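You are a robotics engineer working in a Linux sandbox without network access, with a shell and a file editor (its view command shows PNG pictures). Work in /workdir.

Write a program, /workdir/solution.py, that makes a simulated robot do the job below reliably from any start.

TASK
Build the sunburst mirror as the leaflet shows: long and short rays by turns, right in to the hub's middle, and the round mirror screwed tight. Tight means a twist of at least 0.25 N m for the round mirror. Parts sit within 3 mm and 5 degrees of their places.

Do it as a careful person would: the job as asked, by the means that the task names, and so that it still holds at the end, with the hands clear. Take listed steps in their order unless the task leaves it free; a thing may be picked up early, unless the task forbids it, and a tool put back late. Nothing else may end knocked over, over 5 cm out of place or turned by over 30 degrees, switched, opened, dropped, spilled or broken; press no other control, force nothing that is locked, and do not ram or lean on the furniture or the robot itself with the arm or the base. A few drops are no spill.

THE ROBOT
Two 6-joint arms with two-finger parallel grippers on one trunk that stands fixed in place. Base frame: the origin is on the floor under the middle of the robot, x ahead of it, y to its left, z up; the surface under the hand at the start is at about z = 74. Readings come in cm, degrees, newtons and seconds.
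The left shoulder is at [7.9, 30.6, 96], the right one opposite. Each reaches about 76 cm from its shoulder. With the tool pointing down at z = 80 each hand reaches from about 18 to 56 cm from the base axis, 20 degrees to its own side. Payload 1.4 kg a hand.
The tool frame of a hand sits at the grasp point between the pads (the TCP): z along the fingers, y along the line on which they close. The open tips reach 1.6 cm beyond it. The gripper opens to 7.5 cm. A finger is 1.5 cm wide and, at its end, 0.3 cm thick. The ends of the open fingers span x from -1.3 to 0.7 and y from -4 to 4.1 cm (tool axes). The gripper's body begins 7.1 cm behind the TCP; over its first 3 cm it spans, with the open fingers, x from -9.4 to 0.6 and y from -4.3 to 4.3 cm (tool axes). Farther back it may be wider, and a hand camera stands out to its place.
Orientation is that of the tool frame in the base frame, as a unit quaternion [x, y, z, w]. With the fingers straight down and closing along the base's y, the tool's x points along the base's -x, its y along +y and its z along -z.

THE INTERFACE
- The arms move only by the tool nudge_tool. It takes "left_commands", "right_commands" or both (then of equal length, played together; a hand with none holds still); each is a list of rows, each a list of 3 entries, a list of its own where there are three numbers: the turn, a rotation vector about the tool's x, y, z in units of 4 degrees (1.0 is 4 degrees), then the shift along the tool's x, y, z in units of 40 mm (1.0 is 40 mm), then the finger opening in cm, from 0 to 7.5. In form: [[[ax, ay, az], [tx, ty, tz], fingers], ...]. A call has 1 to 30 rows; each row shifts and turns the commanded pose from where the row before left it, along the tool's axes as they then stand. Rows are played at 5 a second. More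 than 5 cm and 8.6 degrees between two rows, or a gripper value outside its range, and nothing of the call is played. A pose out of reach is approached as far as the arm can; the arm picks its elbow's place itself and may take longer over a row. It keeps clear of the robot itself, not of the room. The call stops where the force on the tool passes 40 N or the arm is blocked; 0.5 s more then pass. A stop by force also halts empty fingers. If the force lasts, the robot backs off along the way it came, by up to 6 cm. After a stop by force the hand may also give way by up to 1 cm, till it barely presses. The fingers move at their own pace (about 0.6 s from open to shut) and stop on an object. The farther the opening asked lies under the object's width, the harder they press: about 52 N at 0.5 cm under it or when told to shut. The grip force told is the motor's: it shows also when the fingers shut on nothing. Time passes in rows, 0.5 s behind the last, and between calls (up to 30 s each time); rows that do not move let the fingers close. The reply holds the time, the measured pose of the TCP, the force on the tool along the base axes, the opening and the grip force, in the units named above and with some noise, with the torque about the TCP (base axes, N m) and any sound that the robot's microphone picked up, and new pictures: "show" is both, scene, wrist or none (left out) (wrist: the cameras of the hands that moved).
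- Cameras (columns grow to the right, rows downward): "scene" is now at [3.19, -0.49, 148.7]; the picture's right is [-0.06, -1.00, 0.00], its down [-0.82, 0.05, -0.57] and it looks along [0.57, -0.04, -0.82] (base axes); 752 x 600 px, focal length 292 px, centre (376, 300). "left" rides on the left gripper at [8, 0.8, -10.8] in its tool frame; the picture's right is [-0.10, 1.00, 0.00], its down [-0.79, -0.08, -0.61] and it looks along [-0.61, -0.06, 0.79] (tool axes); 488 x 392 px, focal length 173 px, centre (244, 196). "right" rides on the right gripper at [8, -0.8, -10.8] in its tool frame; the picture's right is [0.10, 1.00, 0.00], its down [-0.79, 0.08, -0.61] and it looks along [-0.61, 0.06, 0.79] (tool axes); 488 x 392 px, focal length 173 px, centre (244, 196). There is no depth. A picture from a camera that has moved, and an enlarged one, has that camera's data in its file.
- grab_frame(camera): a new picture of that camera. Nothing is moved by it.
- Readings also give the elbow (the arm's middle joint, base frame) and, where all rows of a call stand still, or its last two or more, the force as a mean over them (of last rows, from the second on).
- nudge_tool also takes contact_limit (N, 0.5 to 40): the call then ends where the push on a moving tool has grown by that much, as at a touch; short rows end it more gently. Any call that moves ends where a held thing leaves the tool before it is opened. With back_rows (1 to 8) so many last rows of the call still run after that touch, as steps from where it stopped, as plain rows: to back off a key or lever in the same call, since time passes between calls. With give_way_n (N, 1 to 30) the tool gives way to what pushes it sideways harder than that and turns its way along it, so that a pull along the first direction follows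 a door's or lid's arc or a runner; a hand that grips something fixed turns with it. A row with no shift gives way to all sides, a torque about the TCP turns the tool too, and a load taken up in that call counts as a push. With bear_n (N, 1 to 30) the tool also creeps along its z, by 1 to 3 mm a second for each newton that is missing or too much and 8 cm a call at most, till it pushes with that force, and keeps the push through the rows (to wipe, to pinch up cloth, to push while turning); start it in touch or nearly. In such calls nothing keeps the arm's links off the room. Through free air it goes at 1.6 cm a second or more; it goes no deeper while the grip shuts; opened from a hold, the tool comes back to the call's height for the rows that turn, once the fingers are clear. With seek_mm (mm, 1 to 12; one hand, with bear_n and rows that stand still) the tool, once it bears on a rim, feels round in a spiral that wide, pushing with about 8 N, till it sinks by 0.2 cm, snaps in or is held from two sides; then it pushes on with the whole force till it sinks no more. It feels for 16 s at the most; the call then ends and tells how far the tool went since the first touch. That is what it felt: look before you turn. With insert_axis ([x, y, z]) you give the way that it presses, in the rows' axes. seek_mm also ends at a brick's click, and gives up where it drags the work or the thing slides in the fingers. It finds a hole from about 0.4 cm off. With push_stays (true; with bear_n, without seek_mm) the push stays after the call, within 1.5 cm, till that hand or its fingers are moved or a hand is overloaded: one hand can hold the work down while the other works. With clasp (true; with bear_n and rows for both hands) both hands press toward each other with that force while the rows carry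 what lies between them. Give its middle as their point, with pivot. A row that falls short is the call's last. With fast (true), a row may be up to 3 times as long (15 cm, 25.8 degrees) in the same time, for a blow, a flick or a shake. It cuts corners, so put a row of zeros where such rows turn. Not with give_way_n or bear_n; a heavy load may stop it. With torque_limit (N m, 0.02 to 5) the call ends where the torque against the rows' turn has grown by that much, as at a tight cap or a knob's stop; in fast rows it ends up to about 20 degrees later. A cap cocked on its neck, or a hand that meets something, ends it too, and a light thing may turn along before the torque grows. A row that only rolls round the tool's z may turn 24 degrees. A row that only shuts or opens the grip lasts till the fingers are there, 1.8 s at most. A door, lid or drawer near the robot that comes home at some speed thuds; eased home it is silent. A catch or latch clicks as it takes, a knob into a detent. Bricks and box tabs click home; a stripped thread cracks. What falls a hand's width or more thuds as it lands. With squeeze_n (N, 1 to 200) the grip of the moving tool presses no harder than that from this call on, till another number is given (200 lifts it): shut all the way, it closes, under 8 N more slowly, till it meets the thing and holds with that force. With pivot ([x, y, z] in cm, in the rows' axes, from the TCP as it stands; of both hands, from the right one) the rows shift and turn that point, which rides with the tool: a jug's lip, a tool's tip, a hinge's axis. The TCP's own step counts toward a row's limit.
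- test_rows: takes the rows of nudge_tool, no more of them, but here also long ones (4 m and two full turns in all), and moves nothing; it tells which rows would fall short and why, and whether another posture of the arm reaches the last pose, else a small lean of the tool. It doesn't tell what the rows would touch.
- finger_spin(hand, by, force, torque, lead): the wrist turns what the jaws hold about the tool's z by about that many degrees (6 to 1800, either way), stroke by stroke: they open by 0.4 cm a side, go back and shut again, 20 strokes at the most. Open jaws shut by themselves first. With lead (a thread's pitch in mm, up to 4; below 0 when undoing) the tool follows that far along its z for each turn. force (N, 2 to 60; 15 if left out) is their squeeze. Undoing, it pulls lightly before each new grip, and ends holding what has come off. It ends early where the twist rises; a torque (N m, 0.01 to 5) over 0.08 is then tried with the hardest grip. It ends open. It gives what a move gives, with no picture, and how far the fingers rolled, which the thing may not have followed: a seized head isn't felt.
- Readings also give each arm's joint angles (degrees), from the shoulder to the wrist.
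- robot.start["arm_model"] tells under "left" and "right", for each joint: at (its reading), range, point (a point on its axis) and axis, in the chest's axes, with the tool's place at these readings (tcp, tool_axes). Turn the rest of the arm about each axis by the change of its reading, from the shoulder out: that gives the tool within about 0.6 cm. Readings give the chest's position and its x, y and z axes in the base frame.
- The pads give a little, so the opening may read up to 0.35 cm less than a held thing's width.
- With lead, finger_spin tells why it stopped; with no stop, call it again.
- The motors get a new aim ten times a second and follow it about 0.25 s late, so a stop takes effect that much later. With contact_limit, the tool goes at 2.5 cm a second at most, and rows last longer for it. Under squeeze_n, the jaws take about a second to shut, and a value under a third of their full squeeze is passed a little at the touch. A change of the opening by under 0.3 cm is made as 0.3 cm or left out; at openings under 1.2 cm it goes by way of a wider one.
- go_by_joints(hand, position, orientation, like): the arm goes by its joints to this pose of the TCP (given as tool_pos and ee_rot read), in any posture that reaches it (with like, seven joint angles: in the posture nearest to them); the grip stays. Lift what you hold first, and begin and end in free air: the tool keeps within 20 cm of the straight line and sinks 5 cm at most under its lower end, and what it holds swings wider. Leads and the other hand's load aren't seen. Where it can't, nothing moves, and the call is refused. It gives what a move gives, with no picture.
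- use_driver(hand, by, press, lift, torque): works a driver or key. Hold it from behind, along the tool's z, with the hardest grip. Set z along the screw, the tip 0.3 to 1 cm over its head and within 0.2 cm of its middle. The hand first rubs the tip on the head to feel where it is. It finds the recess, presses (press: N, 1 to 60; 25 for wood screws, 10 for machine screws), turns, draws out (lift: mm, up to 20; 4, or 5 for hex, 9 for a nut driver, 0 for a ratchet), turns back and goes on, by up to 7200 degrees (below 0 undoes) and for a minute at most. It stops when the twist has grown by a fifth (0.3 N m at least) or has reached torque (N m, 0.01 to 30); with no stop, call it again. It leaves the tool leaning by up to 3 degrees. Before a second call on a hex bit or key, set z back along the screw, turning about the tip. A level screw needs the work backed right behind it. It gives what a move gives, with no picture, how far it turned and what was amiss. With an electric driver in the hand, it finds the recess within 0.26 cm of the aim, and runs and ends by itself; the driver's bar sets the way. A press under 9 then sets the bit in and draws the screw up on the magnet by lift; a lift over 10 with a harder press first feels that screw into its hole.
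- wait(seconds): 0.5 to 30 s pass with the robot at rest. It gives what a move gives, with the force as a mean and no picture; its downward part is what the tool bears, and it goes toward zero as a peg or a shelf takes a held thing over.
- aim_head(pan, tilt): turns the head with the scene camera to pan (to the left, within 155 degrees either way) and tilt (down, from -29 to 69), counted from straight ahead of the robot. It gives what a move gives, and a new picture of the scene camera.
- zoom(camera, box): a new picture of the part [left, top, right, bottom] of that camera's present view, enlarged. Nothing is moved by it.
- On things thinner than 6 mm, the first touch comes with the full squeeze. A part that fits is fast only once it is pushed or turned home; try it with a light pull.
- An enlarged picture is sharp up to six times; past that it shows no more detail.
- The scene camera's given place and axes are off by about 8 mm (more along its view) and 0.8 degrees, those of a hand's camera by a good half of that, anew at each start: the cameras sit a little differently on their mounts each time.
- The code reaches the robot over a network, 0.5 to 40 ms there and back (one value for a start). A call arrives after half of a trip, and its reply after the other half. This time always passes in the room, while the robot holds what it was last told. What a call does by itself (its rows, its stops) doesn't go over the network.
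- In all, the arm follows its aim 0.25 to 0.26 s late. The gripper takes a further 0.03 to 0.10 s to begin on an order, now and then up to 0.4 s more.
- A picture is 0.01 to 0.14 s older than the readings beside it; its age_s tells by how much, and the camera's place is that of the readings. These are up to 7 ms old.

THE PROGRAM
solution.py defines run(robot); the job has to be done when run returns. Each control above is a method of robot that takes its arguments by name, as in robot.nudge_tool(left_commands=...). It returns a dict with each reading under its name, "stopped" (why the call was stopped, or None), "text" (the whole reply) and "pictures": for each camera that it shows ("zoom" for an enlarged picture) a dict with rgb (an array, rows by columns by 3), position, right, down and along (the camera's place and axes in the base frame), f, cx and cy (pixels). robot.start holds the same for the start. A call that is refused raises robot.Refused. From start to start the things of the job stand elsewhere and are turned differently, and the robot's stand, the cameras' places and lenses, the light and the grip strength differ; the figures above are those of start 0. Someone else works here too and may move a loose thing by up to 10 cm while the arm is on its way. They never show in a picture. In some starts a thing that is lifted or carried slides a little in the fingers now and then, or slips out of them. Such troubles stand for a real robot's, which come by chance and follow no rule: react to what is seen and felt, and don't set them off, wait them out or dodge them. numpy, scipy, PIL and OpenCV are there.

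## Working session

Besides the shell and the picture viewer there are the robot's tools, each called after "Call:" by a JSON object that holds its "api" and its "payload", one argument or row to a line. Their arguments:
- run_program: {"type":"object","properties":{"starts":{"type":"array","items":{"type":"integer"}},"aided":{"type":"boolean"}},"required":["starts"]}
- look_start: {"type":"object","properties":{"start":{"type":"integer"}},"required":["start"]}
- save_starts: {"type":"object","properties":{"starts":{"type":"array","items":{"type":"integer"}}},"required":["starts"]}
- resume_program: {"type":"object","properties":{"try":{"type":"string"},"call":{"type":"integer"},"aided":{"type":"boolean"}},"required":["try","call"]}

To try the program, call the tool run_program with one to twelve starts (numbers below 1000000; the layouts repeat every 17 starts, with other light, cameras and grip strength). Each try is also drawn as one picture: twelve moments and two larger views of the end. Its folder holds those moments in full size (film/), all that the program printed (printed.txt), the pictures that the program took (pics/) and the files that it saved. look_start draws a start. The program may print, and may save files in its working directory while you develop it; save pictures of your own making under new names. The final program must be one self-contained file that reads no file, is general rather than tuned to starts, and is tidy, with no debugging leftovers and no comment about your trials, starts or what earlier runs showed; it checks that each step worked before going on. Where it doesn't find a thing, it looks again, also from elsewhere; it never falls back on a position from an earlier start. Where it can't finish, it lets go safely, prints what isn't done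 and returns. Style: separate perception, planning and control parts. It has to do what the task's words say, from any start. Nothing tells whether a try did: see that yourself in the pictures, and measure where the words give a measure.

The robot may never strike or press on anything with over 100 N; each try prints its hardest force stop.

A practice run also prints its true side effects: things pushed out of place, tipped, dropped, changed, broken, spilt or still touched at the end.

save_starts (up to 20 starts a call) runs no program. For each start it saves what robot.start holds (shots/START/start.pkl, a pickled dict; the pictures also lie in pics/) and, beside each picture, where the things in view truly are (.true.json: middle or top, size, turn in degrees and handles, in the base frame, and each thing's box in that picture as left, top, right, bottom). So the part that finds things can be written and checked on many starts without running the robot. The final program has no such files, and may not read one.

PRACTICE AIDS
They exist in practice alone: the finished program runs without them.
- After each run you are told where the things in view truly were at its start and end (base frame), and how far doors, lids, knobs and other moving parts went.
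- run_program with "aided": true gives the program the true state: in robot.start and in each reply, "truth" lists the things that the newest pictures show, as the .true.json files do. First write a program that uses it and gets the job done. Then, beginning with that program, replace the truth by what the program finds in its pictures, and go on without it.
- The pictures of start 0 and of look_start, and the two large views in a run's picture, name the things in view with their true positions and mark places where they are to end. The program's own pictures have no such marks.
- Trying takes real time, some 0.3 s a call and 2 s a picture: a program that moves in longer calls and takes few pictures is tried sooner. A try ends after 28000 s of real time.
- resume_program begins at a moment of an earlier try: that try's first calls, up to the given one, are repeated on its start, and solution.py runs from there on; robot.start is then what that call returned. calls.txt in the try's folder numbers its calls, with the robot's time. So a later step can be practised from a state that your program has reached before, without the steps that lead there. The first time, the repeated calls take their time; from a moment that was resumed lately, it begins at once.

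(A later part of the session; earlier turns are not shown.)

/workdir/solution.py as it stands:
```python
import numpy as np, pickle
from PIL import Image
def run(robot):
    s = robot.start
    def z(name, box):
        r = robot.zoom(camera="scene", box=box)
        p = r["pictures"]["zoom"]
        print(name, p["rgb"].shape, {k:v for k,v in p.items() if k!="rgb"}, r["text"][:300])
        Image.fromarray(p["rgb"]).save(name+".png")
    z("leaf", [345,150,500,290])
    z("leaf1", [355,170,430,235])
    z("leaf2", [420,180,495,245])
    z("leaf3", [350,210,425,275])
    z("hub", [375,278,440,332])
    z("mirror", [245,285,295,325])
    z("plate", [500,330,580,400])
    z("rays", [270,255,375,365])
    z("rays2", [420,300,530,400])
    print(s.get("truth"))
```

Call:
{"api": "run_program", "payload": {
  "starts": [9],
  "aided": true
}}

```text
start 9: the program ran to its end; ended at 3 s after 9 calls; force stops 0; side effects: none; picture: runs/003_start9/film.png
truly, at the start (base frame, cm): slotted hub middle [57.5, 9.9, 75.6], turned 5.0 degrees; long ray middle [36.0, 36.7, 76.0], turned 72.0 degrees; short ray middle [43.2, -4.7, 75.0], turned -140.0 degrees; long ray middle [41.6, 35.4, 76.0], turned 90.0 degrees; short ray middle [41.7, -16.4, 76.0], turned -90.0 degrees; long ray middle [46.0, 35.4, 76.0], turned 90.0 degrees; short ray middle [46.0, -16.4, 76.0], turned -90.0 degrees; long ray middle [50.3, 35.4, 76.0], turned 90.0 degrees; short ray middle [50.4, -16.4, 76.0], turned -90.0 degrees; long ray middle [54.7, 35.4, 76.0], turned 90.0 degrees; short ray middle [54.7, -16.4, 76.0], turned -90.0 degrees; long ray middle [59.0, 35.4, 76.0], turned 90.0 degrees; short ray middle [59.1, -16.4, 76.0], turned -90.0 degrees; long ray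 middle [63.4, 35.4, 76.0], turned 90.0 degrees; short ray middle [60.4, -27.3, 75.8], turned -14.0 degrees; pearl rimmed plate middle [47.8, -30.8, 75.5], turned -90.0 degrees
truly, at the end (base frame, cm): slotted hub middle [57.5, 9.9, 75.6], turned 5.0 degrees; long ray middle [36.0, 36.7, 76.0], turned 72.0 degrees; short ray middle [43.2, -4.7, 75.0], turned -140.0 degrees; long ray middle [41.6, 35.4, 76.0], turned 90.0 degrees; short ray middle [41.7, -16.4, 76.0], turned -90.0 degrees; long ray middle [46.0, 35.4, 76.0], turned 90.0 degrees; short ray middle [46.0, -16.4, 76.0], turned -90.0 degrees; long ray middle [50.3, 35.4, 76.0], turned 90.0 degrees; short ray middle [50.4, -16.4, 76.0], turned -90.0 degrees; long ray middle [54.7, 35.4, 76.0], turned 90.0 degrees; short ray middle [54.7, -16.4, 76.0], turned -90.0 degrees; long ray middle [59.0, 35.4, 76.0], turned 90.0 degrees; short ray middle [59.1, -16.4, 76.0], turned -90.0 degrees; long ray middle [63.4, 35.4, 76.0], turned 90.0 degrees; short ray middle [60.4, -27.3, 75.8], turned -14.0 degrees; pearl rimmed plate middle [47.8, -30.8, 75.5], turned -90.0 degrees
, 'cx': 667.8, 'cy': 245.5, 'age_s': 0.096} 5.45 times; it has an f, cx and cy of its own
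rays2 (600, 752, 3) {'position': array([  2.66,   2.32, 148.4 ]), 'right': array([ 0.3049, -0.9524,  0.    ]), 'down': array([-0.7973, -0.2553, -0.5469]), 'along': array([ 0.5209,  0.1668, -0.8372]), 'f': 1721.9, 'cx': -218.0, 'cy': 0.0, 'age_s': 0.115} 6.00 times; it has an f, cx and cy of its own
[{'name': 'slotted hub', 'centre': [57.5, 9.9, 75.6], 'size': [13.6, 13.6, 3.3], 'yaw': 5.0, 'tilt': 0, 'foot_top_z': [74.0, 77.3]}, {'name': 'long ray', 'centre': [36.0, 36.7, 76.0], 'size': [12.2, 2.4, 2.4], 'yaw': 72.0, 'tilt': 0, 'foot_top_z': [74.8, 77.2]}, {'name': 'short ray', 'centre': [43.2, -4.7, 75.0], 'size': [8.8, 2.4, 2.4], 'yaw': -140.0, 'tilt': 5, 'foot_top_z': [73.4, 76.5]}, {'name': 'long ray', 'centre': [41.6, 35.4, 76.0], 'size': [12.2, 2.4, 2.4], 'yaw': 90.0, 'tilt': 0, 'foot_top_z': [74.8, 77.2]}, {'name': 'short ray', 'centre': [41.7, -16.4, 76.0], 'size': [8.8, 2.4, 2.4], 'yaw': -90.0, 'tilt': 0, 'foot_top_z': [74.8, 77.2]}, {'name': 'long ray', 'centre': [46.0, 35.4, 76.0], 'size': [12.2, 2.4, 2.4], 'yaw': 90.0, 'tilt': 0, 'foot_top_z': [74.8, 77.2]}, {'name': 'short ray', 'centre': [46.0, -16.4, 76.0], 'size': [8.8, 2.4, 2.4], 'yaw': -90.0, 'tilt': 0, 'foot_top_z': [74.8, 77.2]}, {'name': 'long ray', 'centre': [50.3, 35.4, 76.0], 'size': [12.2, 2.4, 2.4], 'yaw': 90.0, 'tilt': 0, 'foot_top_z': [74.8, 77.2]}, {'name': 'short ray', 'centre': [50.4, -16.4, 76.0], 'size': [8.8, 2.4, 2.4], 'yaw': -90.0, 'tilt': 0, 'foot_top_z': [74.8, 77.2]}, {'name': 'long ray', 'centre': [54.7, 35.4, 76.0], 'size': [12.2, 2.4, 2.4], 'yaw': 90.0, 'tilt': 0, 'foot_top_z': [74.8, 77.2]}, {'name': 'short ray', 'centre': [54.7, -16.4, 76.0], 'size': [8.8, 2.4, 2.4], 'yaw': -90.0, 'tilt': 0, 'foot_top_z': [74.8, 77.2]}, {'name': 'long ray', 'centre': [59.0, 35.4, 76.0], 'size':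 [12.2, 2.4, 2.4], 'yaw': 90.0, 'tilt': 0, 'foot_top_z': [74.8, 77.2]}, {'name': 'short ray', 'centre': [59.1, -16.4, 76.0], 'size': [8.8, 2.4, 2.4], 'yaw': -90.0, 'tilt': 0, 'foot_top_z': [74.8, 77.2]}, {'name': 'long ray', 'centre': [63.4, 35.4, 76.0], 'size': [12.2, 2.4, 2.4], 'yaw': 90.0, 'tilt': 0, 'foot_top_z': [74.8, 77.2]}, {'name': 'short ray', 'centre': [60.4, -27.3, 75.8], 'size': [8.8, 2.4, 2.4], 'yaw': -14.0, 'tilt': 5, 'foot_top_z': [74.2, 77.3]}, {'name': 'pearl rimmed plate', 'centre': [47.8, -30.8, 75.5], 'size': [13.2, 13.2, 1.4], 'yaw': -90.0, 'tilt': 0, 'foot_top_z': [74.8, 76.2]}]
```

```bash
cd /workdir; ls -R runs/003_start9 | head -50; cd runs/003_start9; python3 -c "
from PIL import Image
W=Image.new('RGB',(1504,1200))
for i,n in enumerate(['leaf','leaf1','leaf2','leaf3']):
    W.paste(Image.open(n+'.png'),((i%2)*752,(i//2)*600))
W.save('/tmp/a.png')
W=Image.new('RGB',(1504,1200))
for i,n in enumerate(['hub','mirror','plate','rays2']):
    W.paste(Image.open(n+'.png'),((i%2)*752,(i//2)*600))
W.save('/tmp/b.png')
"
```

```text
runs/003_start9:
calls.txt
film
film.png
hub.png
leaf.png
leaf1.png
leaf2.png
leaf3.png
mirror.png
pics
plate.png
printed.txt
rays.png
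rays2.png
solution.py

runs/003_start9/film:
00_0s.png
01_0s.png
02_0s.png
03_0s.png
04_0s.png
05_0s.png
06_3s.png
07_3s.png
08_3s.png
09_3s.png
10_3s.png
11_3s.png

runs/003_start9/pics:
000_left.json
000_left.png
000_right.json
000_right.png
000_scene.json
000_scene.png
001_zoom.json
001_zoom.png
002_zoom.json
002_zoom.png
003_zoom.json
003_zoom.png
004_zoom.json
004_zoom.png
005_zoom.json
005_zoom.png
006_zoom.json
006_zoom.png
```

View /tmp/a.png

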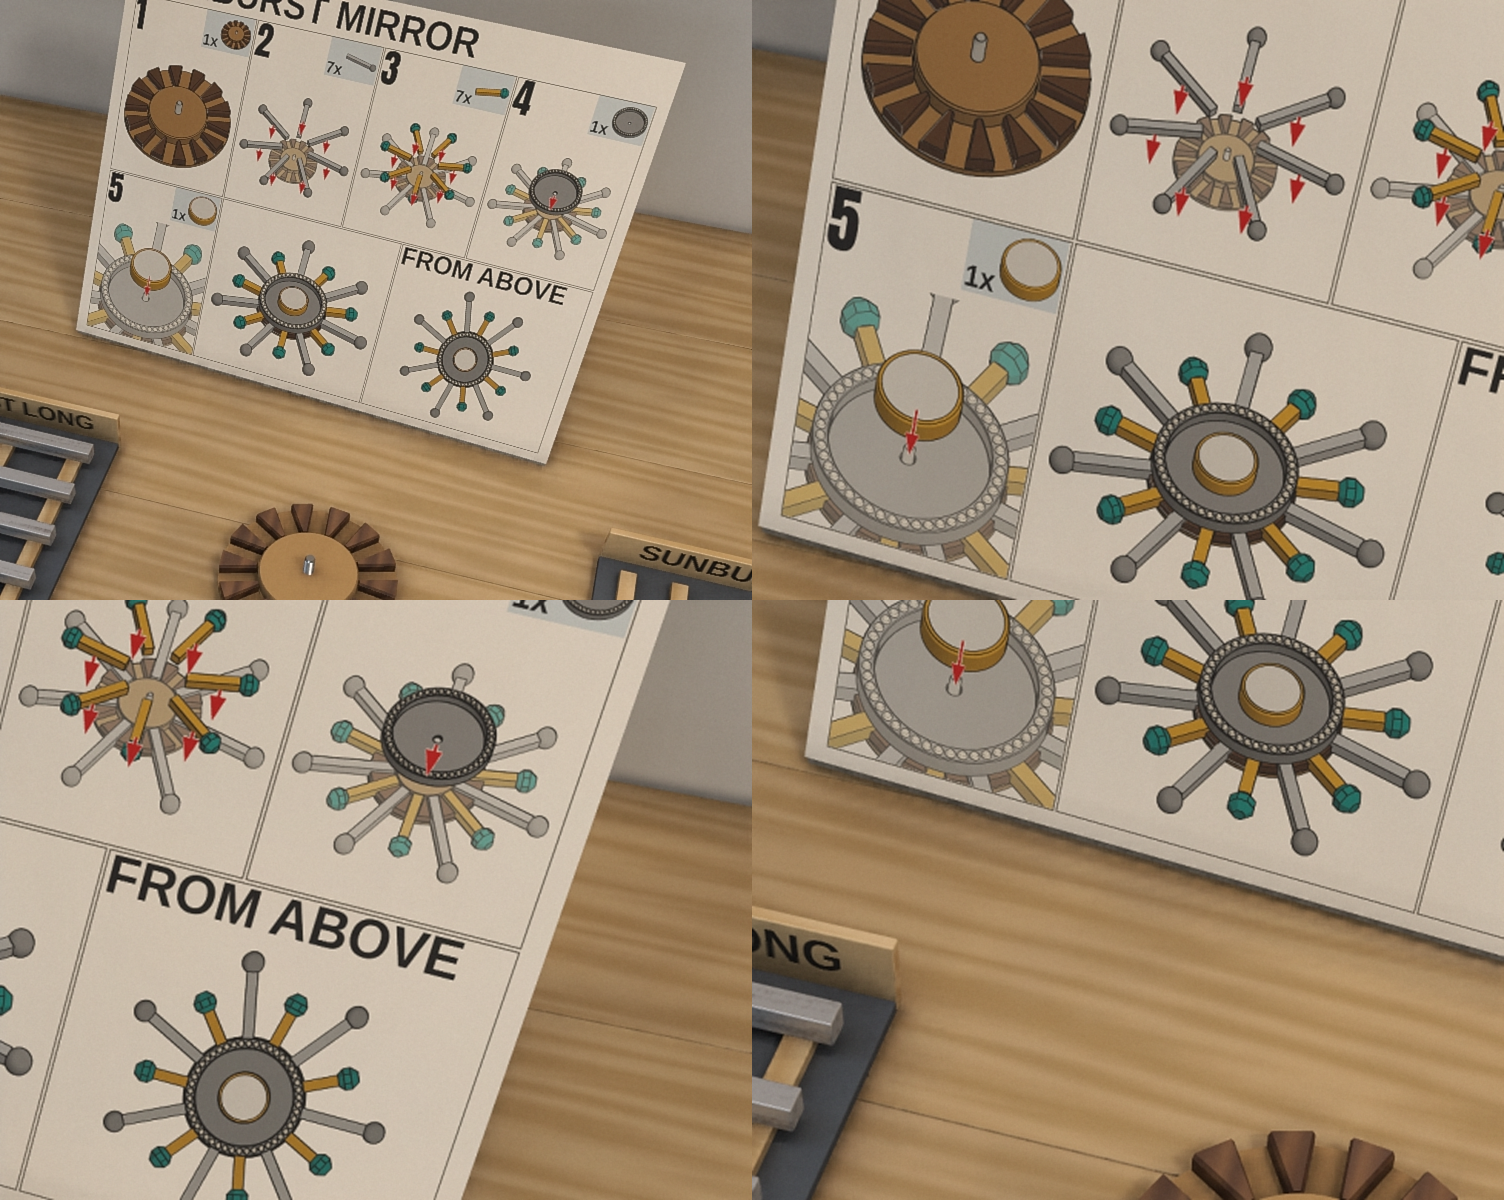

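View /tmp/b.png

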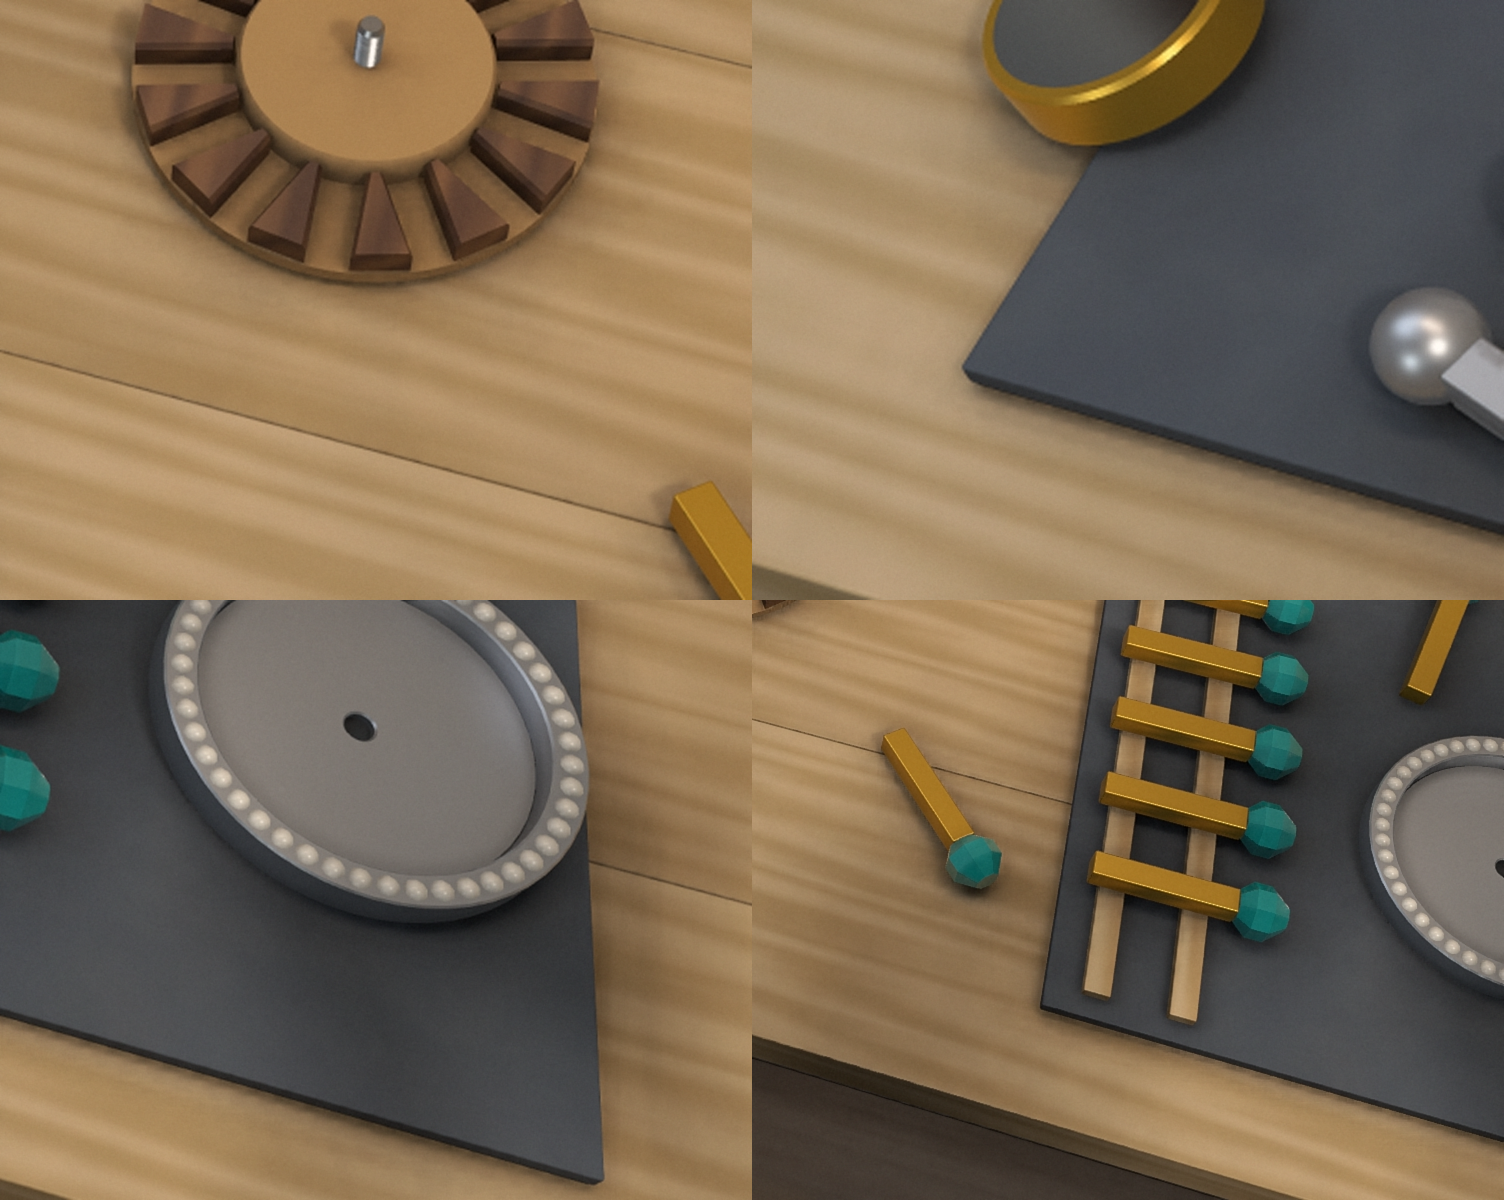

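```bash
mkdir -p /workdir/dev; cd /workdir/dev; cat > kin0.py <<'EOF'
import numpy as np, pickle
from scipy.spatial.transform import Rotation as Rot
d=pickle.load(open('../shots/0/start.pkl','rb'))
np.set_printoptions(precision=3,suppress=True)
def mk(m):
    idx=[0,1,3,4,5,6]
    at=np.array(m['at'])[idx]; P=np.array(m['point'])[idx]; A=np.array(m['axis'])[idx]; A/=np.linalg.norm(A,axis=1)[:,None]
    T0=np.eye(4); T0[:3,:3]=np.array(m['tool_axes']).T; T0[:3,3]=m['tcp']
    def fk(q,all=False):
        T=np.eye(4); pts=[];ax=[]
        for i in range(6):
            pts.append(T[:3,:3]@P[i]+T[:3,3]); ax.append(T[:3,:3]@A[i])
            R=Rot.from_rotvec(A[i]*np.radians(q[i]-at[i])).as_matrix()
            E=np.eye(4);E[:3,:3]=R;E[:3,3]=P[i]-R@P[i]
            T=T@E
        T=T@T0
        return (T,np.array(pts),np.array(ax)) if all else T
    return fk,np.array(m['range'])[idx]
if __name__=='__main__':
  for h in ['left','right']:
    fk,rg=mk(d['arm_model'][h])
    for q in ([0,0,90,0,90,0],[0,0,90,90,90,0]):
        T,p,a=fk(q,True);print(h,q);print(T);print(p);print(a)
EOF
python3 kin0.py
```

```text
left [0, 0, 90, 0, 90, 0]
[[ 0.     0.     1.    56.523]
 [ 0.     1.    -0.    30.   ]
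 [-1.     0.     0.    28.01 ]
 [ 0.     0.     0.     1.   ]]
[[ 6.    30.    -4.09 ]
 [ 8.005 30.     0.   ]
 [ 7.995 29.997 26.395]
 [32.495 29.999 32.4  ]
 [39.893 30.    36.35 ]
 [43.426 29.998 32.405]]
[[ 0.  0. -1.]
 [ 0.  1.  0.]
 [ 0.  1.  0.]
 [ 0.  1.  0.]
 [-0.  0.  1.]
 [-1.  0. -0.]]
left [0, 0, 90, 90, 90, 0]
[[-1.     0.     0.    28.106]
 [ 0.     1.    -0.    30.001]
 [-0.    -0.    -1.     8.372]
 [ 0.     0.     0.     1.   ]]
[[ 6.    30.    -4.09 ]
 [ 8.005 30.     0.   ]
 [ 7.995 29.997 26.395]
 [32.495 29.999 32.4  ]
 [36.445 30.    25.001]
 [32.501 29.998 21.469]]
[[ 0.  0. -1.]
 [ 0.  1.  0.]
 [ 0.  1.  0.]
 [ 0.  1.  0.]
 [ 1.  0.  0.]
 [-0.  0.  1.]]
right [0, 0, 90, 0, 90, 0]
[[  0.      0.      1.     56.525]
 [ -0.      1.     -0.    -30.001]
 [ -1.      0.      0.     28.005]
 [  0.      0.      0.      1.   ]]
[[  6.    -30.     -4.09 ]
 [  8.    -30.      0.   ]
 [  8.001 -29.996  26.403]
 [ 32.496 -29.991  32.403]
 [ 39.9   -30.     36.355]
 [ 43.426 -29.997  32.411]]
[[ 0.  0.  1.]
 [-0.  1.  0.]
 [-0.  1.  0.]
 [-0.  1. -0.]
 [ 0.  0. -1.]
 [ 1. -0.  0.]]
right [0, 0, 90, 90, 90, 0]
[[ -1.     -0.      0.     28.098]
 [ -0.      1.     -0.    -30.002]
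 [ -0.     -0.     -1.      8.374]
 [  0.      0.      0.      1.   ]]
[[  6.    -30.     -4.09 ]
 [  8.    -30.      0.   ]
 [  8.001 -29.996  26.403]
 [ 32.496 -29.991  32.403]
 [ 36.448 -30.001  24.999]
 [ 32.504 -29.997  21.473]]
[[ 0.  0.  1.]
 [-0.  1.  0.]
 [-0.  1.  0.]
 [-0.  1. -0.]
 [-1. -0. -0.]
 [ 0. -0. -1.]]
```

```bash
cd /workdir; cat > dev/lib0.py <<'EOF'
import numpy as np, pickle, time, math
import cv2
from scipy.spatial.transform import Rotation as Rot
np.set_printoptions(precision=3,suppress=True,linewidth=200)
DOWN=np.diag([-1.,1,-1])
def Rz(a): return Rot.from_euler('z',a,degrees=True).as_matrix()
def Ry(a): return Rot.from_euler('y',a,degrees=True).as_matrix()
def Rx(a): return Rot.from_euler('x',a,degrees=True).as_matrix()
def rv(R): return np.degrees(Rot.from_matrix(R).as_rotvec())
class X:
    def __init__(s,robot):
        s.r=robot; s.last=robot.start; s.cmd={}; s.w={}; s.n=0
        for h in('left','right'):
            s.cmd[h]=s.pose(h); s.w[h]=s.last[h+'_width']
    def pose(s,h): return np.array(s.last[h+'_tool_pos']),Rot.from_quat(s.last[h+'_ee_rot']).as_matrix()
    def rows(s,h,p,R,w,step=3.,ang=7.,nmin=1):
        p0,R0=s.cmd[h]; d=rv(R0.T@R); n=max(nmin,int(np.ceil(max(np.linalg.norm(p-p0)/step,np.linalg.norm(d)/ang))))
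        rows=[]
        for i in range(n):
            Ri=R0@Rot.from_rotvec(np.radians(d*i/n)).as_matrix()
            rows.append([list(d/n/4),list(Ri.T@(p-p0)/n/4),w])
        return rows
    def go(s,h,p,R=None,w=None,step=3.,hold=0,tag='',nmin=1,**k):
        p=np.array(p,float)
        if R is None: R=s.cmd[h][1]
        if w is None: w=s.w[h]
        s.w[h]=w
        rows=s.rows(h,p,R,w,step,nmin=nmin)+[[[0,0,0],[0,0,0],w]]*hold
        for i in range(0,len(rows),30):
            s.last=s.r.nudge_tool(**{h+'_commands':rows[i:i+30]},**k)
        s.cmd[h]=(p,R)
        s.rep(h,tag)
        return s.last
    def rep(s,h,tag=''):
        q,Q=s.pose(h); p,R=s.cmd[h]
        print(f"{tag} t={s.last['time_s']} {h} cmd {p} err {q-p} rot {rv(Q@R.T).round(2)} F {s.last[h+'_force']} w {s.last[h+'_width']} g {s.last[h+'_grasp_force']} q {s.last[h+'_joint angles']} stop {s.last['stopped']}")
    def keep(s,name,pic):
        d=dict(pic); d['read']={k:v for k,v in s.last.items() if k not in('pictures','text')}
        pickle.dump(d,open(name+'.pkl','wb')); cv2.imwrite(name+'.png',pic['rgb'][...,::-1]); return d
    def grab(s,cam,name):
        r=s.r.grab_frame(camera=cam); d=dict(r['pictures'][cam]); d['truth']=r.get('truth'); return s.keep(name,d)
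    def zoom(s,cam,box,name):
        r=s.r.zoom(camera=cam,box=[float(b) for b in box]); d=dict(r['pictures']['zoom']); d['truth']=r.get('truth'); return s.keep(name,d)
def proj(pic,P):
    d=np.asarray(P,float)-pic['position']
    z=d@pic['along']; return np.stack([pic['cx']+pic['f']*(d@pic['right'])/z,pic['cy']+pic['f']*(d@pic['down'])/z],-1)
def box_at(pic,P,mag):
    u,v=proj(pic,P); H,W=pic['rgb'].shape[:2]; w,h=W/mag/2,H/mag/2
    u=min(max(u,w),W-w); v=min(max(v,h),H-h)
    return [u-w,v-h,u+w,v+h]
EOF
cat > dev/e1.py <<'EOF'
def run(robot):
    x=X(robot); t0=time.time()
    hub=np.array([42.0,-12.9,75.])
    sc=robot.start['pictures']['scene']
    x.zoom('scene',box_at(sc,hub,6),'s_hub')
    h='right'
    x.go(h,[42+4,-12.9,90],DOWN,w=2.0,tag='above')
    print(x.last['text'])
    x.go(h,[46,-12.9,90],tag='again',hold=3)
    x.last=robot.wait(seconds=2); x.rep(h,'wait')
    p=x.grab(h,'h0'); x.zoom(h,box_at(p,hub,2.5),'h0z')
    x.go(h,[50,-12.9,80],tag='low')
    p=x.grab(h,'h1'); x.zoom(h,box_at(p,hub,1.8),'h1z')
    c=np.array([50,-12.9,80.])
    for ax in range(3):
        for sg in (1,-1):
            for i in range(8):
                c[ax]+=0.1*sg
                x.go(h,c.copy(),tag=f'step{ax}{sg}')
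    print('real',time.time()-t0)
    x.go(h,[42,-12.9,90],Rz(60)@DOWN,tag='yaw')
    p=x.grab(h,'h2')
    x.go(h,[42,-12.9,84],Rz(-60)@DOWN,tag='yaw')
    p=x.grab(h,'h3')
    x.go(h,[42,-22.9,84],DOWN,w=0,tag='side')
    x.go(h,[42,-22.9,76.3],DOWN,w=0,tag='side',step=1)
    p=x.grab(h,'h4')
    for i in range(6):
        x.go(h,[42,-21.9+i,76.3],DOWN,w=0,tag='push',step=.5)
    p=x.grab(h,'h5'); print(p['truth'][0])
    x.go(h,[42,-22.9,90],DOWN,w=0,tag='up')
    print('real',time.time()-t0)
EOF
cat dev/lib0.py dev/e1.py > solution.py
```

```text
(no output)
```

Call:
{"api": "run_program", "payload": {
  "starts": [0],
  "aided": true
}}

```text
start 0: the program ran to its end; ended at 60 s after 72 calls; force stops 0; side effects: none; picture: runs/004_start0/film.png
truly, at the start (base frame, cm): slotted hub middle [42.0, -12.9, 75.6], turned 119.0 degrees; long ray middle [28.3, 27.4, 76.0], turned 77.0 degrees; short ray middle [23.0, -28.4, 75.0], turned 88.0 degrees; long ray middle [32.6, 26.4, 76.0], turned 77.0 degrees; short ray middle [31.6, -31.4, 76.0], turned -90.0 degrees; long ray middle [36.8, 25.4, 76.0], turned 77.0 degrees; short ray middle [36.0, -31.4, 76.0], turned -90.0 degrees; long ray middle [41.0, 24.4, 76.0], turned 77.0 degrees; short ray middle [40.3, -31.4, 76.0], turned -90.0 degrees; long ray middle [45.3, 23.5, 76.0], turned 77.0 degrees; short ray middle [44.7, -31.4, 76.0], turned -90.0 degrees; long ray middle [49.5, 22.5, 76.0], turned 77.0 degrees; short ray middle [49.0, -31.4, 76.0], turned -90.0 degrees; long ray middle [53.7, 21.5, 76.0], turned 77.0 degrees; short ray middle [53.4, -31.4, 76.0], turned -90.0 degrees; pearl rimmed plate middle [28.7, -45.8, 75.5], turned 2.0 degrees
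truly, at the end (base frame, cm): slotted hub middle [42.0, -10.8, 75.6], turned 119.0 degrees; long ray middle [28.3, 27.4, 76.0], turned 77.0 degrees; short ray middle [23.0, -28.4, 75.0], turned 88.0 degrees; long ray middle [32.6, 26.4, 76.0], turned 77.0 degrees; short ray middle [31.6, -31.4, 76.0], turned -90.0 degrees; long ray middle [36.8, 25.4, 76.0], turned 77.0 degrees; short ray middle [36.0, -31.4, 76.0], turned -90.0 degrees; long ray middle [41.0, 24.4, 76.0], turned 77.0 degrees; short ray middle [40.3, -31.4, 76.0], turned -90.0 degrees; long ray middle [45.3, 23.5, 76.0], turned 77.0 degrees; short ray middle [44.7, -31.4, 76.0], turned -90.0 degrees; long ray middle [49.5, 22.5, 76.0], turned 77.0 degrees; short ray middle [49.0, -31.4, 76.0], turned -90.0 degrees; long ray middle [53.7, 21.5, 76.0], turned 77.0 degrees; short ray middle [53.4, -31.4, 76.0], turned -90.0 degrees; pearl rimmed plate middle [28.7, -45.8, 75.5], turned 2.0 degrees
71.3, 89.4, 19.6] stop None
step2-1 t=41.3 right cmd [ 50.  -12.9  80.1] err [-0.32  0.22 -0.75] rot [0.34 1.15 0.  ] F [4.1, 1.6, -0.5] w 2.02 g 0.0 q [19.6, 67.7, 0.0, 42.2, 71.1, 89.4, 19.6] stop None
step2-1 t=42.0 right cmd [ 50.  -12.9  80. ] err [-0.29  0.24 -0.69] rot [0.34 1.03 0.  ] F [4.2, 2.0, -0.7] w 2.02 g 0.0 q [19.6, 67.7, 0.0, 42.3, 70.9, 89.4, 19.7] stop None
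real 16.282618045806885
yaw t=44.4 right cmd [ 42.  -12.9  90. ] err [ 0.18  0.12 -0.7 ] rot [ 0.6   0.34 -1.43] F [2.4, 1.1, 0.4] w 2.02 g 0.0 q [28.4, 39.5, 0.0, 71.1, 69.4, 89.4, -30.2] stop None
yaw t=48.6 right cmd [ 42.  -12.9  84. ] err [-0.37  0.19 -0.66] rot [-0.05  1.75  1.85] F [3.2, 1.9, -0.4] w 2.02 g 0.0 q [19.5, 36.7, 0.0, 90.1, 54.8, 89.5, 77.7] stop None
side t=51.0 right cmd [ 42.  -22.9  84. ] err [-0.39  0.35 -0.4 ] rot [ 0.11  1.03 -1.95] F [0.3, -0.2, -1.4] w 0.0 g 36.8 q [10.2, 36.6, 0.0, 89.6, 54.7, 89.7, 12.1] stop None
side t=53.1 right cmd [ 42.  -22.9  76.3] err [0.41 0.33 1.01] rot [ 0.46 -0.92 -0.34] F [-0.7, -0.1, 1.3] w 0.0 g 36.8 q [10.2, 43.1, 0.0, 94.0, 41.9, 89.7, 10.5] stop None
push t=54.0 right cmd [ 42.  -21.9  76.3] err [ 0.35 -0.15  0.76] rot [ 0.46 -0.92  0.34] F [-1.5, -0.9, 0.6] w 0.0 g 36.4 q [10.9, 43.4, 0.0, 94.0, 41.6, 89.7, 10.5] stop None
push t=54.9 right cmd [ 42.  -20.9  76.3] err [ 0.   -0.12  0.57] rot [ 0.34 -0.34  0.57] F [-2.7, -0.8, 1.0] w 0.0 g 36.3 q [12.5, 43.8, 0.0, 94.0, 41.7, 89.7, 11.9] stop None
push t=55.9 right cmd [ 42.  -19.9  76.3] err [ 0.07 -0.01  0.52] rot [ 0.46 -0.69  0.57] F [-2.4, -0.7, 0.4] w 0.0 g 36.5 q [13.9, 44.2, 0.0, 93.3, 41.7, 89.6, 13.3] stop None
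push t=56.8 right cmd [ 42.  -18.9  76.3] err [ 0.   -0.48  0.61] rot [-0.23 -0.46  0.57] F [-3.2, -1.9, 0.7] w 0.0 g 36.7 q [14.9, 44.5, 0.0, 92.6, 42.4, 90.3, 14.3] stop None
push t=57.7 right cmd [ 42.  -17.9  76.3] err [ 0.03 -0.56  0.67] rot [-0.46 -0.57  0.57] F [-2.1, -2.2, 0.8] w 0.0 g 36.2 q [16.2, 44.9, 0.0, 91.6, 43.0, 90.6, 15.6] stop None
push t=58.6 right cmd [ 42.  -16.9  76.3] err [ 0.05 -0.57  0.67] rot [-0.46 -0.57  0.57] F [-1.7, -2.5, 1.5] w 0.0 g 36.3 q [17.6, 45.6, 0.0, 90.4, 43.6, 90.7, 16.9] stop None
{'name': 'slotted hub', 'centre': [42.0, -10.8, 75.6], 'size': [13.6, 13.6, 3.3], 'yaw': 119.0, 'tilt': 0, 'foot_top_z': [74.0, 77.3]}
up t=60.1 right cmd [ 42.  -22.9  90. ] err [ 0.14  0.05 -1.22] rot [-0.8   0.23 -0.8 ] F [-0.2, 0.6, 0.2] w 0.0 g 36.4 q [10.2, 33.6, 0.0, 82.0, 64.7, 90.7, 11.0] stop None
real 23.367406606674194
```

```bash
cd /workdir; cut -c1-230 runs/004*/printed.txt
```

```text
above t=2.0 right cmd [ 46.  -12.9  90. ] err [0.03 0.   0.46] rot [ 1.26 -1.03  1.15] F [-4.4, -1.4, -0.2] w 2.02 g 0.0 q [20.8, 48.9, 0.0, 52.2, 77.5, 89.1, 19.7] stop None
time_s: 2.0
left_tool_pos: [29.97, 39.64, 95.66]
left_ee_rot: [-0.006, 1.0, 0.002, -0.008]
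left_force: [1.3, 0.7, 0.8]
left_wrist_torque: [-0.02, -0.01, 0.0]
left_width: 7.5
left_grasp_force: 0.0
left_joint angles: [-18.6, 7.0, 0.0, 102.6, 71.1, 90.4, -17.9]
left_elbow: [10.91, 31.7, 122.19]
right_tool_pos: [46.03, -12.9, 90.46]
right_ee_rot: [-0.01, 1.0, 0.011, 0.009]
right_force: [-4.4, -1.4, -0.2]
right_wrist_torque: [0.03, -0.02, 0.03]
right_width: 2.02
right_grasp_force: 0.0
right_joint angles: [20.8, 48.9, 0.0, 52.2, 77.5, 89.1, 19.7]
right_elbow: [26.5, -22.19, 113.39]
right joints allow a turn about the tool's z of: [100.0, -140.0]
chest position: [0.01, -0.01, 96.0]
chest axes: [[1.0, 0.0, 0.0], [0.0, 1.0, 0.0], [0.0, 0.0, 1.0]]
head pan, tilt: [-3.6, 55.1]
again t=3.3 right cmd [ 46.  -12.9  90. ] err [-0.26 -0.09  0.53] rot [ 1.03 -0.23  0.8 ] F [-4.1, -1.9, -0.9] w 2.02 g 0.1 q [20.8, 48.9, 0.0, 52.1, 78.4, 89.1, 20.1] stop None
wait t=5.8 right cmd [ 46.  -12.9  90. ] err [-0.24 -0.08  0.54] rot [ 1.03 -0.23  0.8 ] F [-4.5, -1.8, -1.1] w 2.02 g 0.0 q [20.8, 48.9, 0.0, 52.1, 78.4, 89.1, 20.1] stop None
low t=7.2 right cmd [ 50.  -12.9  80. ] err [-0.76  0.17  0.55] rot [ 0.46  1.03 -0.34] F [-4.2, -1.2, 0.3] w 2.02 g 0.1 q [19.6, 64.9, 0.0, 45.0, 70.9, 89.2, 19.9] stop None
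step01 t=7.9 right cmd [ 50.1 -12.9  80. ] err [-0.11  0.42  0.92] rot [ 1.03 -0.34 -0.34] F [-4.7, -1.9, 0.1] w 2.02 g 0.0 q [19.6, 65.3, 0.0, 43.1, 70.8, 89.2, 19.9] stop None
step01 t=8.8 right cmd [ 50.2 -12.9  80. ] err [-0.08  0.45  0.76] rot [ 1.03 -0.46 -0.23] F [-4.5, -1.0, -0.5] w 2.02 g 0.2 q [19.6, 65.9, 0.0, 42.3, 71.0, 89.2, 19.8] stop None
step01 t=9.5 right cmd [ 50.3 -12.9  80. ] err [-0.09  0.46  0.77] rot [ 1.15 -0.57 -0.23] F [-5.1, -0.9, -0.3] w 2.02 g 0.0 q [19.6, 66.1, 0.0, 41.9, 71.1, 89.2, 19.8] stop None
step01 t=10.3 right cmd [ 50.4 -12.9  80. ] err [0.03 0.52 0.77] rot [ 1.15 -0.69 -0.23] F [-4.5, -1.4, -0.3] w 2.02 g 0.0 q [19.6, 67.0, 0.0, 40.1, 71.9, 89.2, 19.8] stop None
step01 t=11.0 right cmd [ 50.5 -12.9  80. ] err [-0.03  0.52  0.79] rot [ 1.15 -0.57 -0.23] F [-6.2, -1.7, 0.2] w 2.02 g 0.0 q [19.6, 67.3, 0.0, 39.4, 72.3, 89.2, 19.7] stop None
step01 t=11.7 right cmd [ 50.6 -12.9  80. ] err [-0.07  0.57  0.82] rot [ 1.15 -0.57 -0.23] F [-4.7, -1.6, 0.6] w 2.02 g 0.1 q [19.6, 67.6, 0.0, 38.8, 72.6, 89.2, 19.7] stop None
step01 t=12.4 right cmd [ 50.7 -12.9  80. ] err [0.09 0.57 0.84] rot [ 1.15 -0.8  -0.23] F [-4.7, -1.0, 0.4] w 2.02 g 0.0 q [19.5, 68.5, 0.0, 36.9, 73.5, 89.2, 19.7] stop None
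step01 t=13.1 right cmd [ 50.8 -12.9  80. ] err [-0.09  0.54  0.86] rot [ 1.15 -0.57 -0.23] F [-5.4, -1.9, 0.8] w 2.02 g 0.1 q [19.5, 68.5, 0.0, 36.9, 73.7, 89.2, 19.7] stop None
step0-1 t=13.8 right cmd [ 50.7 -12.9  80. ] err [0.02 0.54 0.86] rot [ 1.15 -0.57 -0.23] F [-4.4, -1.1, 0.2] w 2.02 g 0.0 q [19.5, 68.6, 0.0, 36.8, 73.7, 89.2, 19.7] stop None
step0-1 t=14.5 right cmd [ 50.6 -12.9  80. ] err [0.13 0.52 0.86] rot [ 1.15 -0.69 -0.23] F [-1.5, 0.3, 0.2] w 2.02 g 0.1 q [19.5, 68.4, 0.0, 37.1, 73.5, 89.2, 19.6] stop None
step0-1 t=15.2 right cmd [ 50.5 -12.9  80. ] err [0.21 0.5  0.85] rot [ 1.15 -0.69 -0.23] F [0.9, 0.2, 0.5] w 2.02 g 0.1 q [19.5, 68.4, 0.0, 37.2, 73.4, 89.2, 19.6] stop None
step0-1 t=15.9 right cmd [ 50.4 -12.9  80. ] err [-0.05  0.39  0.43] rot [ 0.8   0.11 -0.23] F [1.7, 0.7, 0.7] w 2.02 g 0.0 q [19.5, 68.3, 0.0, 38.5, 73.0, 89.2, 19.6] stop None
step0-1 t=16.7 right cmd [ 50.3 -12.9  80. ] err [-0.13  0.35  0.12] rot [ 0.69  0.34 -0.23] F [3.3, 1.7, 0.1] w 2.02 g 0.0 q [19.5, 68.2, 0.0, 39.5, 72.5, 89.2, 19.6] stop None
step0-1 t=17.4 right cmd [ 50.2 -12.9  80. ] err [-0.26  0.29 -0.28] rot [ 0.46  0.8  -0.11] F [3.7, 1.5, 0.4] w 2.02 g 0.1 q [19.5, 68.1, 0.0, 40.7, 71.9, 89.2, 19.6] stop None
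step0-1 t=18.1 right cmd [ 50.1 -12.9  80. ] err [-0.22  0.25 -0.4 ] rot [ 0.46  0.92 -0.11] F [3.4, 1.8, -1.2] w 2.02 g 0.0 q [19.5, 68.0, 0.0, 41.0, 71.7, 89.2, 19.6] stop None
step0-1 t=18.8 right cmd [ 50.  -12.9  80. ] err [-0.43  0.19 -0.83] rot [ 0.34  1.49 -0.11] F [3.8, 1.7, 0.0] w 2.02 g 0.1 q [19.5, 67.9, 0.0, 42.3, 71.1, 89.2, 19.7] stop None
step11 t=19.5 right cmd [ 50.  -12.8  80. ] err [-0.39  0.11 -0.83] rot [ 0.34  1.38 -0.11] F [3.2, 2.0, -0.7] w 2.02 g 0.0 q [19.5, 68.0, 0.0, 42.2, 71.0, 89.2, 19.7] stop None
step11 t=20.2 right cmd [ 50.  -12.7  80. ] err [-0.42  0.04 -0.84] rot [0.34 1.38 0.  ] F [1.8, 1.4, -1.1] w 2.02 g 0.0 q [19.6, 68.0, 0.0, 42.2, 71.1, 89.2, 19.7] stop None
step11 t=20.9 right cmd [ 50.  -12.6  80. ] err [-0.43  0.01 -0.83] rot [0.34 1.38 0.  ] F [0.6, 0.0, -0.6] w 2.02 g 0.1 q [19.7, 68.0, 0.0, 42.2, 71.1, 89.2, 19.7] stop None
step11 t=21.6 right cmd [ 50.  -12.5  80. ] err [-0.44 -0.07 -0.82] rot [0.34 1.38 0.  ] F [0.3, 0.1, -0.7] w 2.02 g 0.1 q [19.7, 68.0, 0.0, 42.1, 71.1, 89.2, 19.7] stop None
step11 t=22.4 right cmd [ 50.  -12.4  80. ] err [-0.48 -0.15 -0.8 ] rot [0.34 1.49 0.11] F [0.4, -0.2, -0.1] w 2.02 g 0.0 q [19.8, 68.0, 0.0, 42.1, 71.2, 89.2, 19.7] stop None
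step11 t=23.1 right cmd [ 50.  -12.3  80. ] err [-0.48 -0.24 -0.79] rot [0.34 1.49 0.11] F [-0.7, -1.1, -0.1] w 2.02 g 0.1 q [19.8, 68.0, 0.0, 42.0, 71.2, 89.2, 19.7] stop None
step11 t=23.8 right cmd [ 50.  -12.2  80. ] err [-0.33 -0.25 -0.66] rot [0.46 1.15 0.11] F [-2.3, -2.1, -0.8] w 2.02 g 0.1 q [19.8, 68.1, 0.0, 41.5, 71.3, 89.2, 19.7] stop None
step11 t=24.5 right cmd [ 50.  -12.1  80. ] err [-0.27 -0.17 -0.48] rot [0.46 0.92 0.34] F [-2.4, -1.4, 0.1] w 2.02 g 0.0 q [20.0, 68.1, 0.0, 41.0, 71.6, 89.2, 19.7] stop None
step1-1 t=25.2 right cmd [ 50.  -12.2  80. ] err [-0.28 -0.08 -0.46] rot [0.46 1.03 0.34] F [-1.9, -0.3, -0.5] w 2.02 g 0.0 q [20.0, 68.1, 0.0, 41.0, 71.6, 89.2, 19.7] stop None
step1-1 t=25.9 right cmd [ 50.  -12.3  80. ] err [-0.21  0.03 -0.38] rot [0.46 0.92 0.23] F [-3.4, -0.3, -0.8] w 2.02 g 0.0 q [19.9, 68.1, 0.0, 40.7, 71.8, 89.2, 19.7] stop None
step1-1 t=26.8 right cmd [ 50.  -12.4  80. ] err [-0.19  0.1  -0.37] rot [0.46 0.8  0.23] F [0.7, -0.6, -0.2] w 2.02 g 0.0 q [19.9, 68.1, 0.0, 40.8, 71.7, 89.2, 19.7] stop None
step1-1 t=27.6 right cmd [ 50.  -12.5  80. ] err [-0.15  0.15 -0.37] rot [0.57 0.8  0.23] F [2.4, 1.1, -0.4] w 2.02 g 0.1 q [19.8, 68.0, 0.0, 40.9, 71.6, 89.2, 19.7] stop None
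step1-1 t=28.3 right cmd [ 50.  -12.6  80. ] err [-0.16  0.25 -0.37] rot [0.46 0.8  0.23] F [3.1, 0.8, -0.8] w 2.02 g 0.1 q [19.8, 68.0, 0.0, 40.9, 71.6, 89.2, 19.7] stop None
step1-1 t=29.0 right cmd [ 50.  -12.7  80. ] err [-0.12  0.25 -0.35] rot [0.46 0.69 0.11] F [3.1, 1.1, -0.7] w 2.02 g 0.1 q [19.7, 68.0, 0.0, 41.0, 71.6, 89.2, 19.7] stop None
step1-1 t=29.7 right cmd [ 50.  -12.8  80. ] err [-0.11  0.33 -0.35] rot [0.46 0.69 0.  ] F [3.2, 1.5, -0.3] w 2.02 g 0.0 q [19.7, 68.0, 0.0, 41.0, 71.6, 89.2, 19.7] stop None
step1-1 t=30.4 right cmd [ 50.  -12.9  80. ] err [-0.45  0.28 -0.75] rot [0.34 1.38 0.  ] F [3.9, 1.4, -0.2] w 2.02 g 0.0 q [19.7, 67.9, 0.0, 42.2, 71.2, 89.2, 19.6] stop None
step21 t=31.1 right cmd [ 50.  -12.9  80.1] err [-0.43  0.27 -0.85] rot [0.34 1.38 0.  ] F [2.2, 1.5, 0.3] w 2.02 g 0.1 q [19.7, 67.9, 0.0, 42.1, 71.2, 89.2, 19.6] stop None
step21 t=31.8 right cmd [ 50.  -12.9  80.2] err [-0.43  0.27 -0.94] rot [0.34 1.38 0.  ] F [1.2, 0.3, -0.4] w 2.02 g 0.0 q [19.7, 67.9, 0.0, 42.1, 71.2, 89.2, 19.6] stop None
step21 t=32.5 right cmd [ 50.  -12.9  80.3] err [-0.44  0.26 -1.03] rot [0.34 1.38 0.  ] F [1.0, 0.2, -1.4] w 2.02 g 0.0 q [19.7, 67.9, 0.0, 42.1, 71.3, 89.2, 19.6] stop None
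step21 t=33.2 right cmd [ 50.  -12.9  80.4] err [-0.47  0.25 -1.11] rot [0.34 1.49 0.  ] F [0.3, -0.3, -1.0] w 2.02 g 0.1 q [19.7, 67.9, 0.0, 42.0, 71.4, 89.2, 19.6] stop None
step21 t=34.0 right cmd [ 50.  -12.9  80.5] err [-0.47  0.24 -1.2 ] rot [0.34 1.49 0.  ] F [0.6, -0.5, -0.5] w 2.02 g 0.0 q [19.7, 67.9, 0.0, 42.0, 71.4, 89.2, 19.6] stop None
step21 t=34.9 right cmd [ 50.  -12.9  80.6] err [-0.59  0.19 -1.25] rot [0.11 1.83 0.  ] F [0.9, 0.6, -1.2] w 2.02 g 0.0 q [19.6, 67.9, 0.0, 42.0, 71.8, 89.3, 19.6] stop None
step21 t=35.6 right cmd [ 50.  -12.9  80.7] err [-0.58  0.18 -1.34] rot [0.   1.83 0.  ] F [0.1, 0.3, -1.0] w 2.02 g 0.0 q [19.7, 67.9, 0.0, 42.0, 71.8, 89.4, 19.7] stop None
step21 t=36.3 right cmd [ 50.  -12.9  80.8] err [-0.58  0.17 -1.42] rot [0.   1.83 0.  ] F [0.7, 0.3, -0.4] w 2.02 g 0.1 q [19.6, 67.9, 0.0, 42.0, 71.8, 89.4, 19.6] stop None
step2-1 t=37.0 right cmd [ 50.  -12.9  80.7] err [-0.56  0.17 -1.32] rot [0.11 1.72 0.  ] F [2.0, 0.7, -0.8] w 2.02 g 0.0 q [19.6, 67.9, 0.0, 42.0, 71.8, 89.4, 19.7] stop None
step2-1 t=37.7 right cmd [ 50.  -12.9  80.6] err [-0.54  0.19 -1.22] rot [0.11 1.72 0.  ] F [3.7, 1.9, 0.2] w 2.02 g 0.0 q [19.7, 67.8, 0.0, 42.1, 71.7, 89.4, 19.7] stop None
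step2-1 t=38.4 right cmd [ 50.  -12.9  80.5] err [-0.51  0.17 -1.11] rot [0.11 1.6  0.  ] F [4.1, 1.0, -0.4] w 2.02 g 0.0 q [19.6, 67.8, 0.0, 42.2, 71.5, 89.4, 19.6] stop None
step2-1 t=39.1 right cmd [ 50.  -12.9  80.4] err [-0.5   0.17 -1.01] rot [0.11 1.6  0.  ] F [4.1, 1.5, 0.1] w 2.02 g 0.1 q [19.6, 67.8, 0.0, 42.2, 71.5, 89.4, 19.6] stop None
step2-1 t=39.9 right cmd [ 50.  -12.9  80.3] err [-0.45  0.2  -0.93] rot [0.23 1.38 0.  ] F [3.4, 1.3, -0.4] w 2.02 g 0.1 q [19.6, 67.8, 0.0, 42.2, 71.4, 89.4, 19.6] stop None
step2-1 t=40.6 right cmd [ 50.  -12.9  80.2] err [-0.44  0.2  -0.83] rot [0.23 1.38 0.  ] F [4.3, 1.0, 0.2] w 2.02 g 0.1 q [19.6, 67.8, 0.0, 42.2, 71.3, 89.4, 19.6] stop None
step2-1 t=41.3 right cmd [ 50.  -12.9  80.1] err [-0.32  0.22 -0.75] rot [0.34 1.15 0.  ] F [4.1, 1.6, -0.5] w 2.02 g 0.0 q [19.6, 67.7, 0.0, 42.2, 71.1, 89.4, 19.6] stop None
step2-1 t=42.0 right cmd [ 50.  -12.9  80. ] err [-0.29  0.24 -0.69] rot [0.34 1.03 0.  ] F [4.2, 2.0, -0.7] w 2.02 g 0.0 q [19.6, 67.7, 0.0, 42.3, 70.9, 89.4, 19.7] stop None
real 16.282618045806885
yaw t=44.4 right cmd [ 42.  -12.9  90. ] err [ 0.18  0.12 -0.7 ] rot [ 0.6   0.34 -1.43] F [2.4, 1.1, 0.4] w 2.02 g 0.0 q [28.4, 39.5, 0.0, 71.1, 69.4, 89.4, -30.2] stop None
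yaw t=48.6 right cmd [ 42.  -12.9  84. ] err [-0.37  0.19 -0.66] rot [-0.05  1.75  1.85] F [3.2, 1.9, -0.4] w 2.02 g 0.0 q [19.5, 36.7, 0.0, 90.1, 54.8, 89.5, 77.7] stop None
side t=51.0 right cmd [ 42.  -22.9  84. ] err [-0.39  0.35 -0.4 ] rot [ 0.11  1.03 -1.95] F [0.3, -0.2, -1.4] w 0.0 g 36.8 q [10.2, 36.6, 0.0, 89.6, 54.7, 89.7, 12.1] stop None
side t=53.1 right cmd [ 42.  -22.9  76.3] err [0.41 0.33 1.01] rot [ 0.46 -0.92 -0.34] F [-0.7, -0.1, 1.3] w 0.0 g 36.8 q [10.2, 43.1, 0.0, 94.0, 41.9, 89.7, 10.5] stop None
push t=54.0 right cmd [ 42.  -21.9  76.3] err [ 0.35 -0.15  0.76] rot [ 0.46 -0.92  0.34] F [-1.5, -0.9, 0.6] w 0.0 g 36.4 q [10.9, 43.4, 0.0, 94.0, 41.6, 89.7, 10.5] stop None
push t=54.9 right cmd [ 42.  -20.9  76.3] err [ 0.   -0.12  0.57] rot [ 0.34 -0.34  0.57] F [-2.7, -0.8, 1.0] w 0.0 g 36.3 q [12.5, 43.8, 0.0, 94.0, 41.7, 89.7, 11.9] stop None
push t=55.9 right cmd [ 42.  -19.9  76.3] err [ 0.07 -0.01  0.52] rot [ 0.46 -0.69  0.57] F [-2.4, -0.7, 0.4] w 0.0 g 36.5 q [13.9, 44.2, 0.0, 93.3, 41.7, 89.6, 13.3] stop None
push t=56.8 right cmd [ 42.  -18.9  76.3] err [ 0.   -0.48  0.61] rot [-0.23 -0.46  0.57] F [-3.2, -1.9, 0.7] w 0.0 g 36.7 q [14.9, 44.5, 0.0, 92.6, 42.4, 90.3, 14.3] stop None
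push t=57.7 right cmd [ 42.  -17.9  76.3] err [ 0.03 -0.56  0.67] rot [-0.46 -0.57  0.57] F [-2.1, -2.2, 0.8] w 0.0 g 36.2 q [16.2, 44.9, 0.0, 91.6, 43.0, 90.6, 15.6] stop None
push t=58.6 right cmd [ 42.  -16.9  76.3] err [ 0.05 -0.57  0.67] rot [-0.46 -0.57  0.57] F [-1.7, -2.5, 1.5] w 0.0 g 36.3 q [17.6, 45.6, 0.0, 90.4, 43.6, 90.7, 16.9] stop None
{'name': 'slotted hub', 'centre': [42.0, -10.8, 75.6], 'size': [13.6, 13.6, 3.3], 'yaw': 119.0, 'tilt': 0, 'foot_top_z': [74.0, 77.3]}
up t=60.1 right cmd [ 42.  -22.9  90. ] err [ 0.14  0.05 -1.22] rot [-0.8   0.23 -0.8 ] F [-0.2, 0.6, 0.2] w 0.0 g 36.4 q [10.2, 33.6, 0.0, 82.0, 64.7, 90.7, 11.0] stop None
real 23.367406606674194
```

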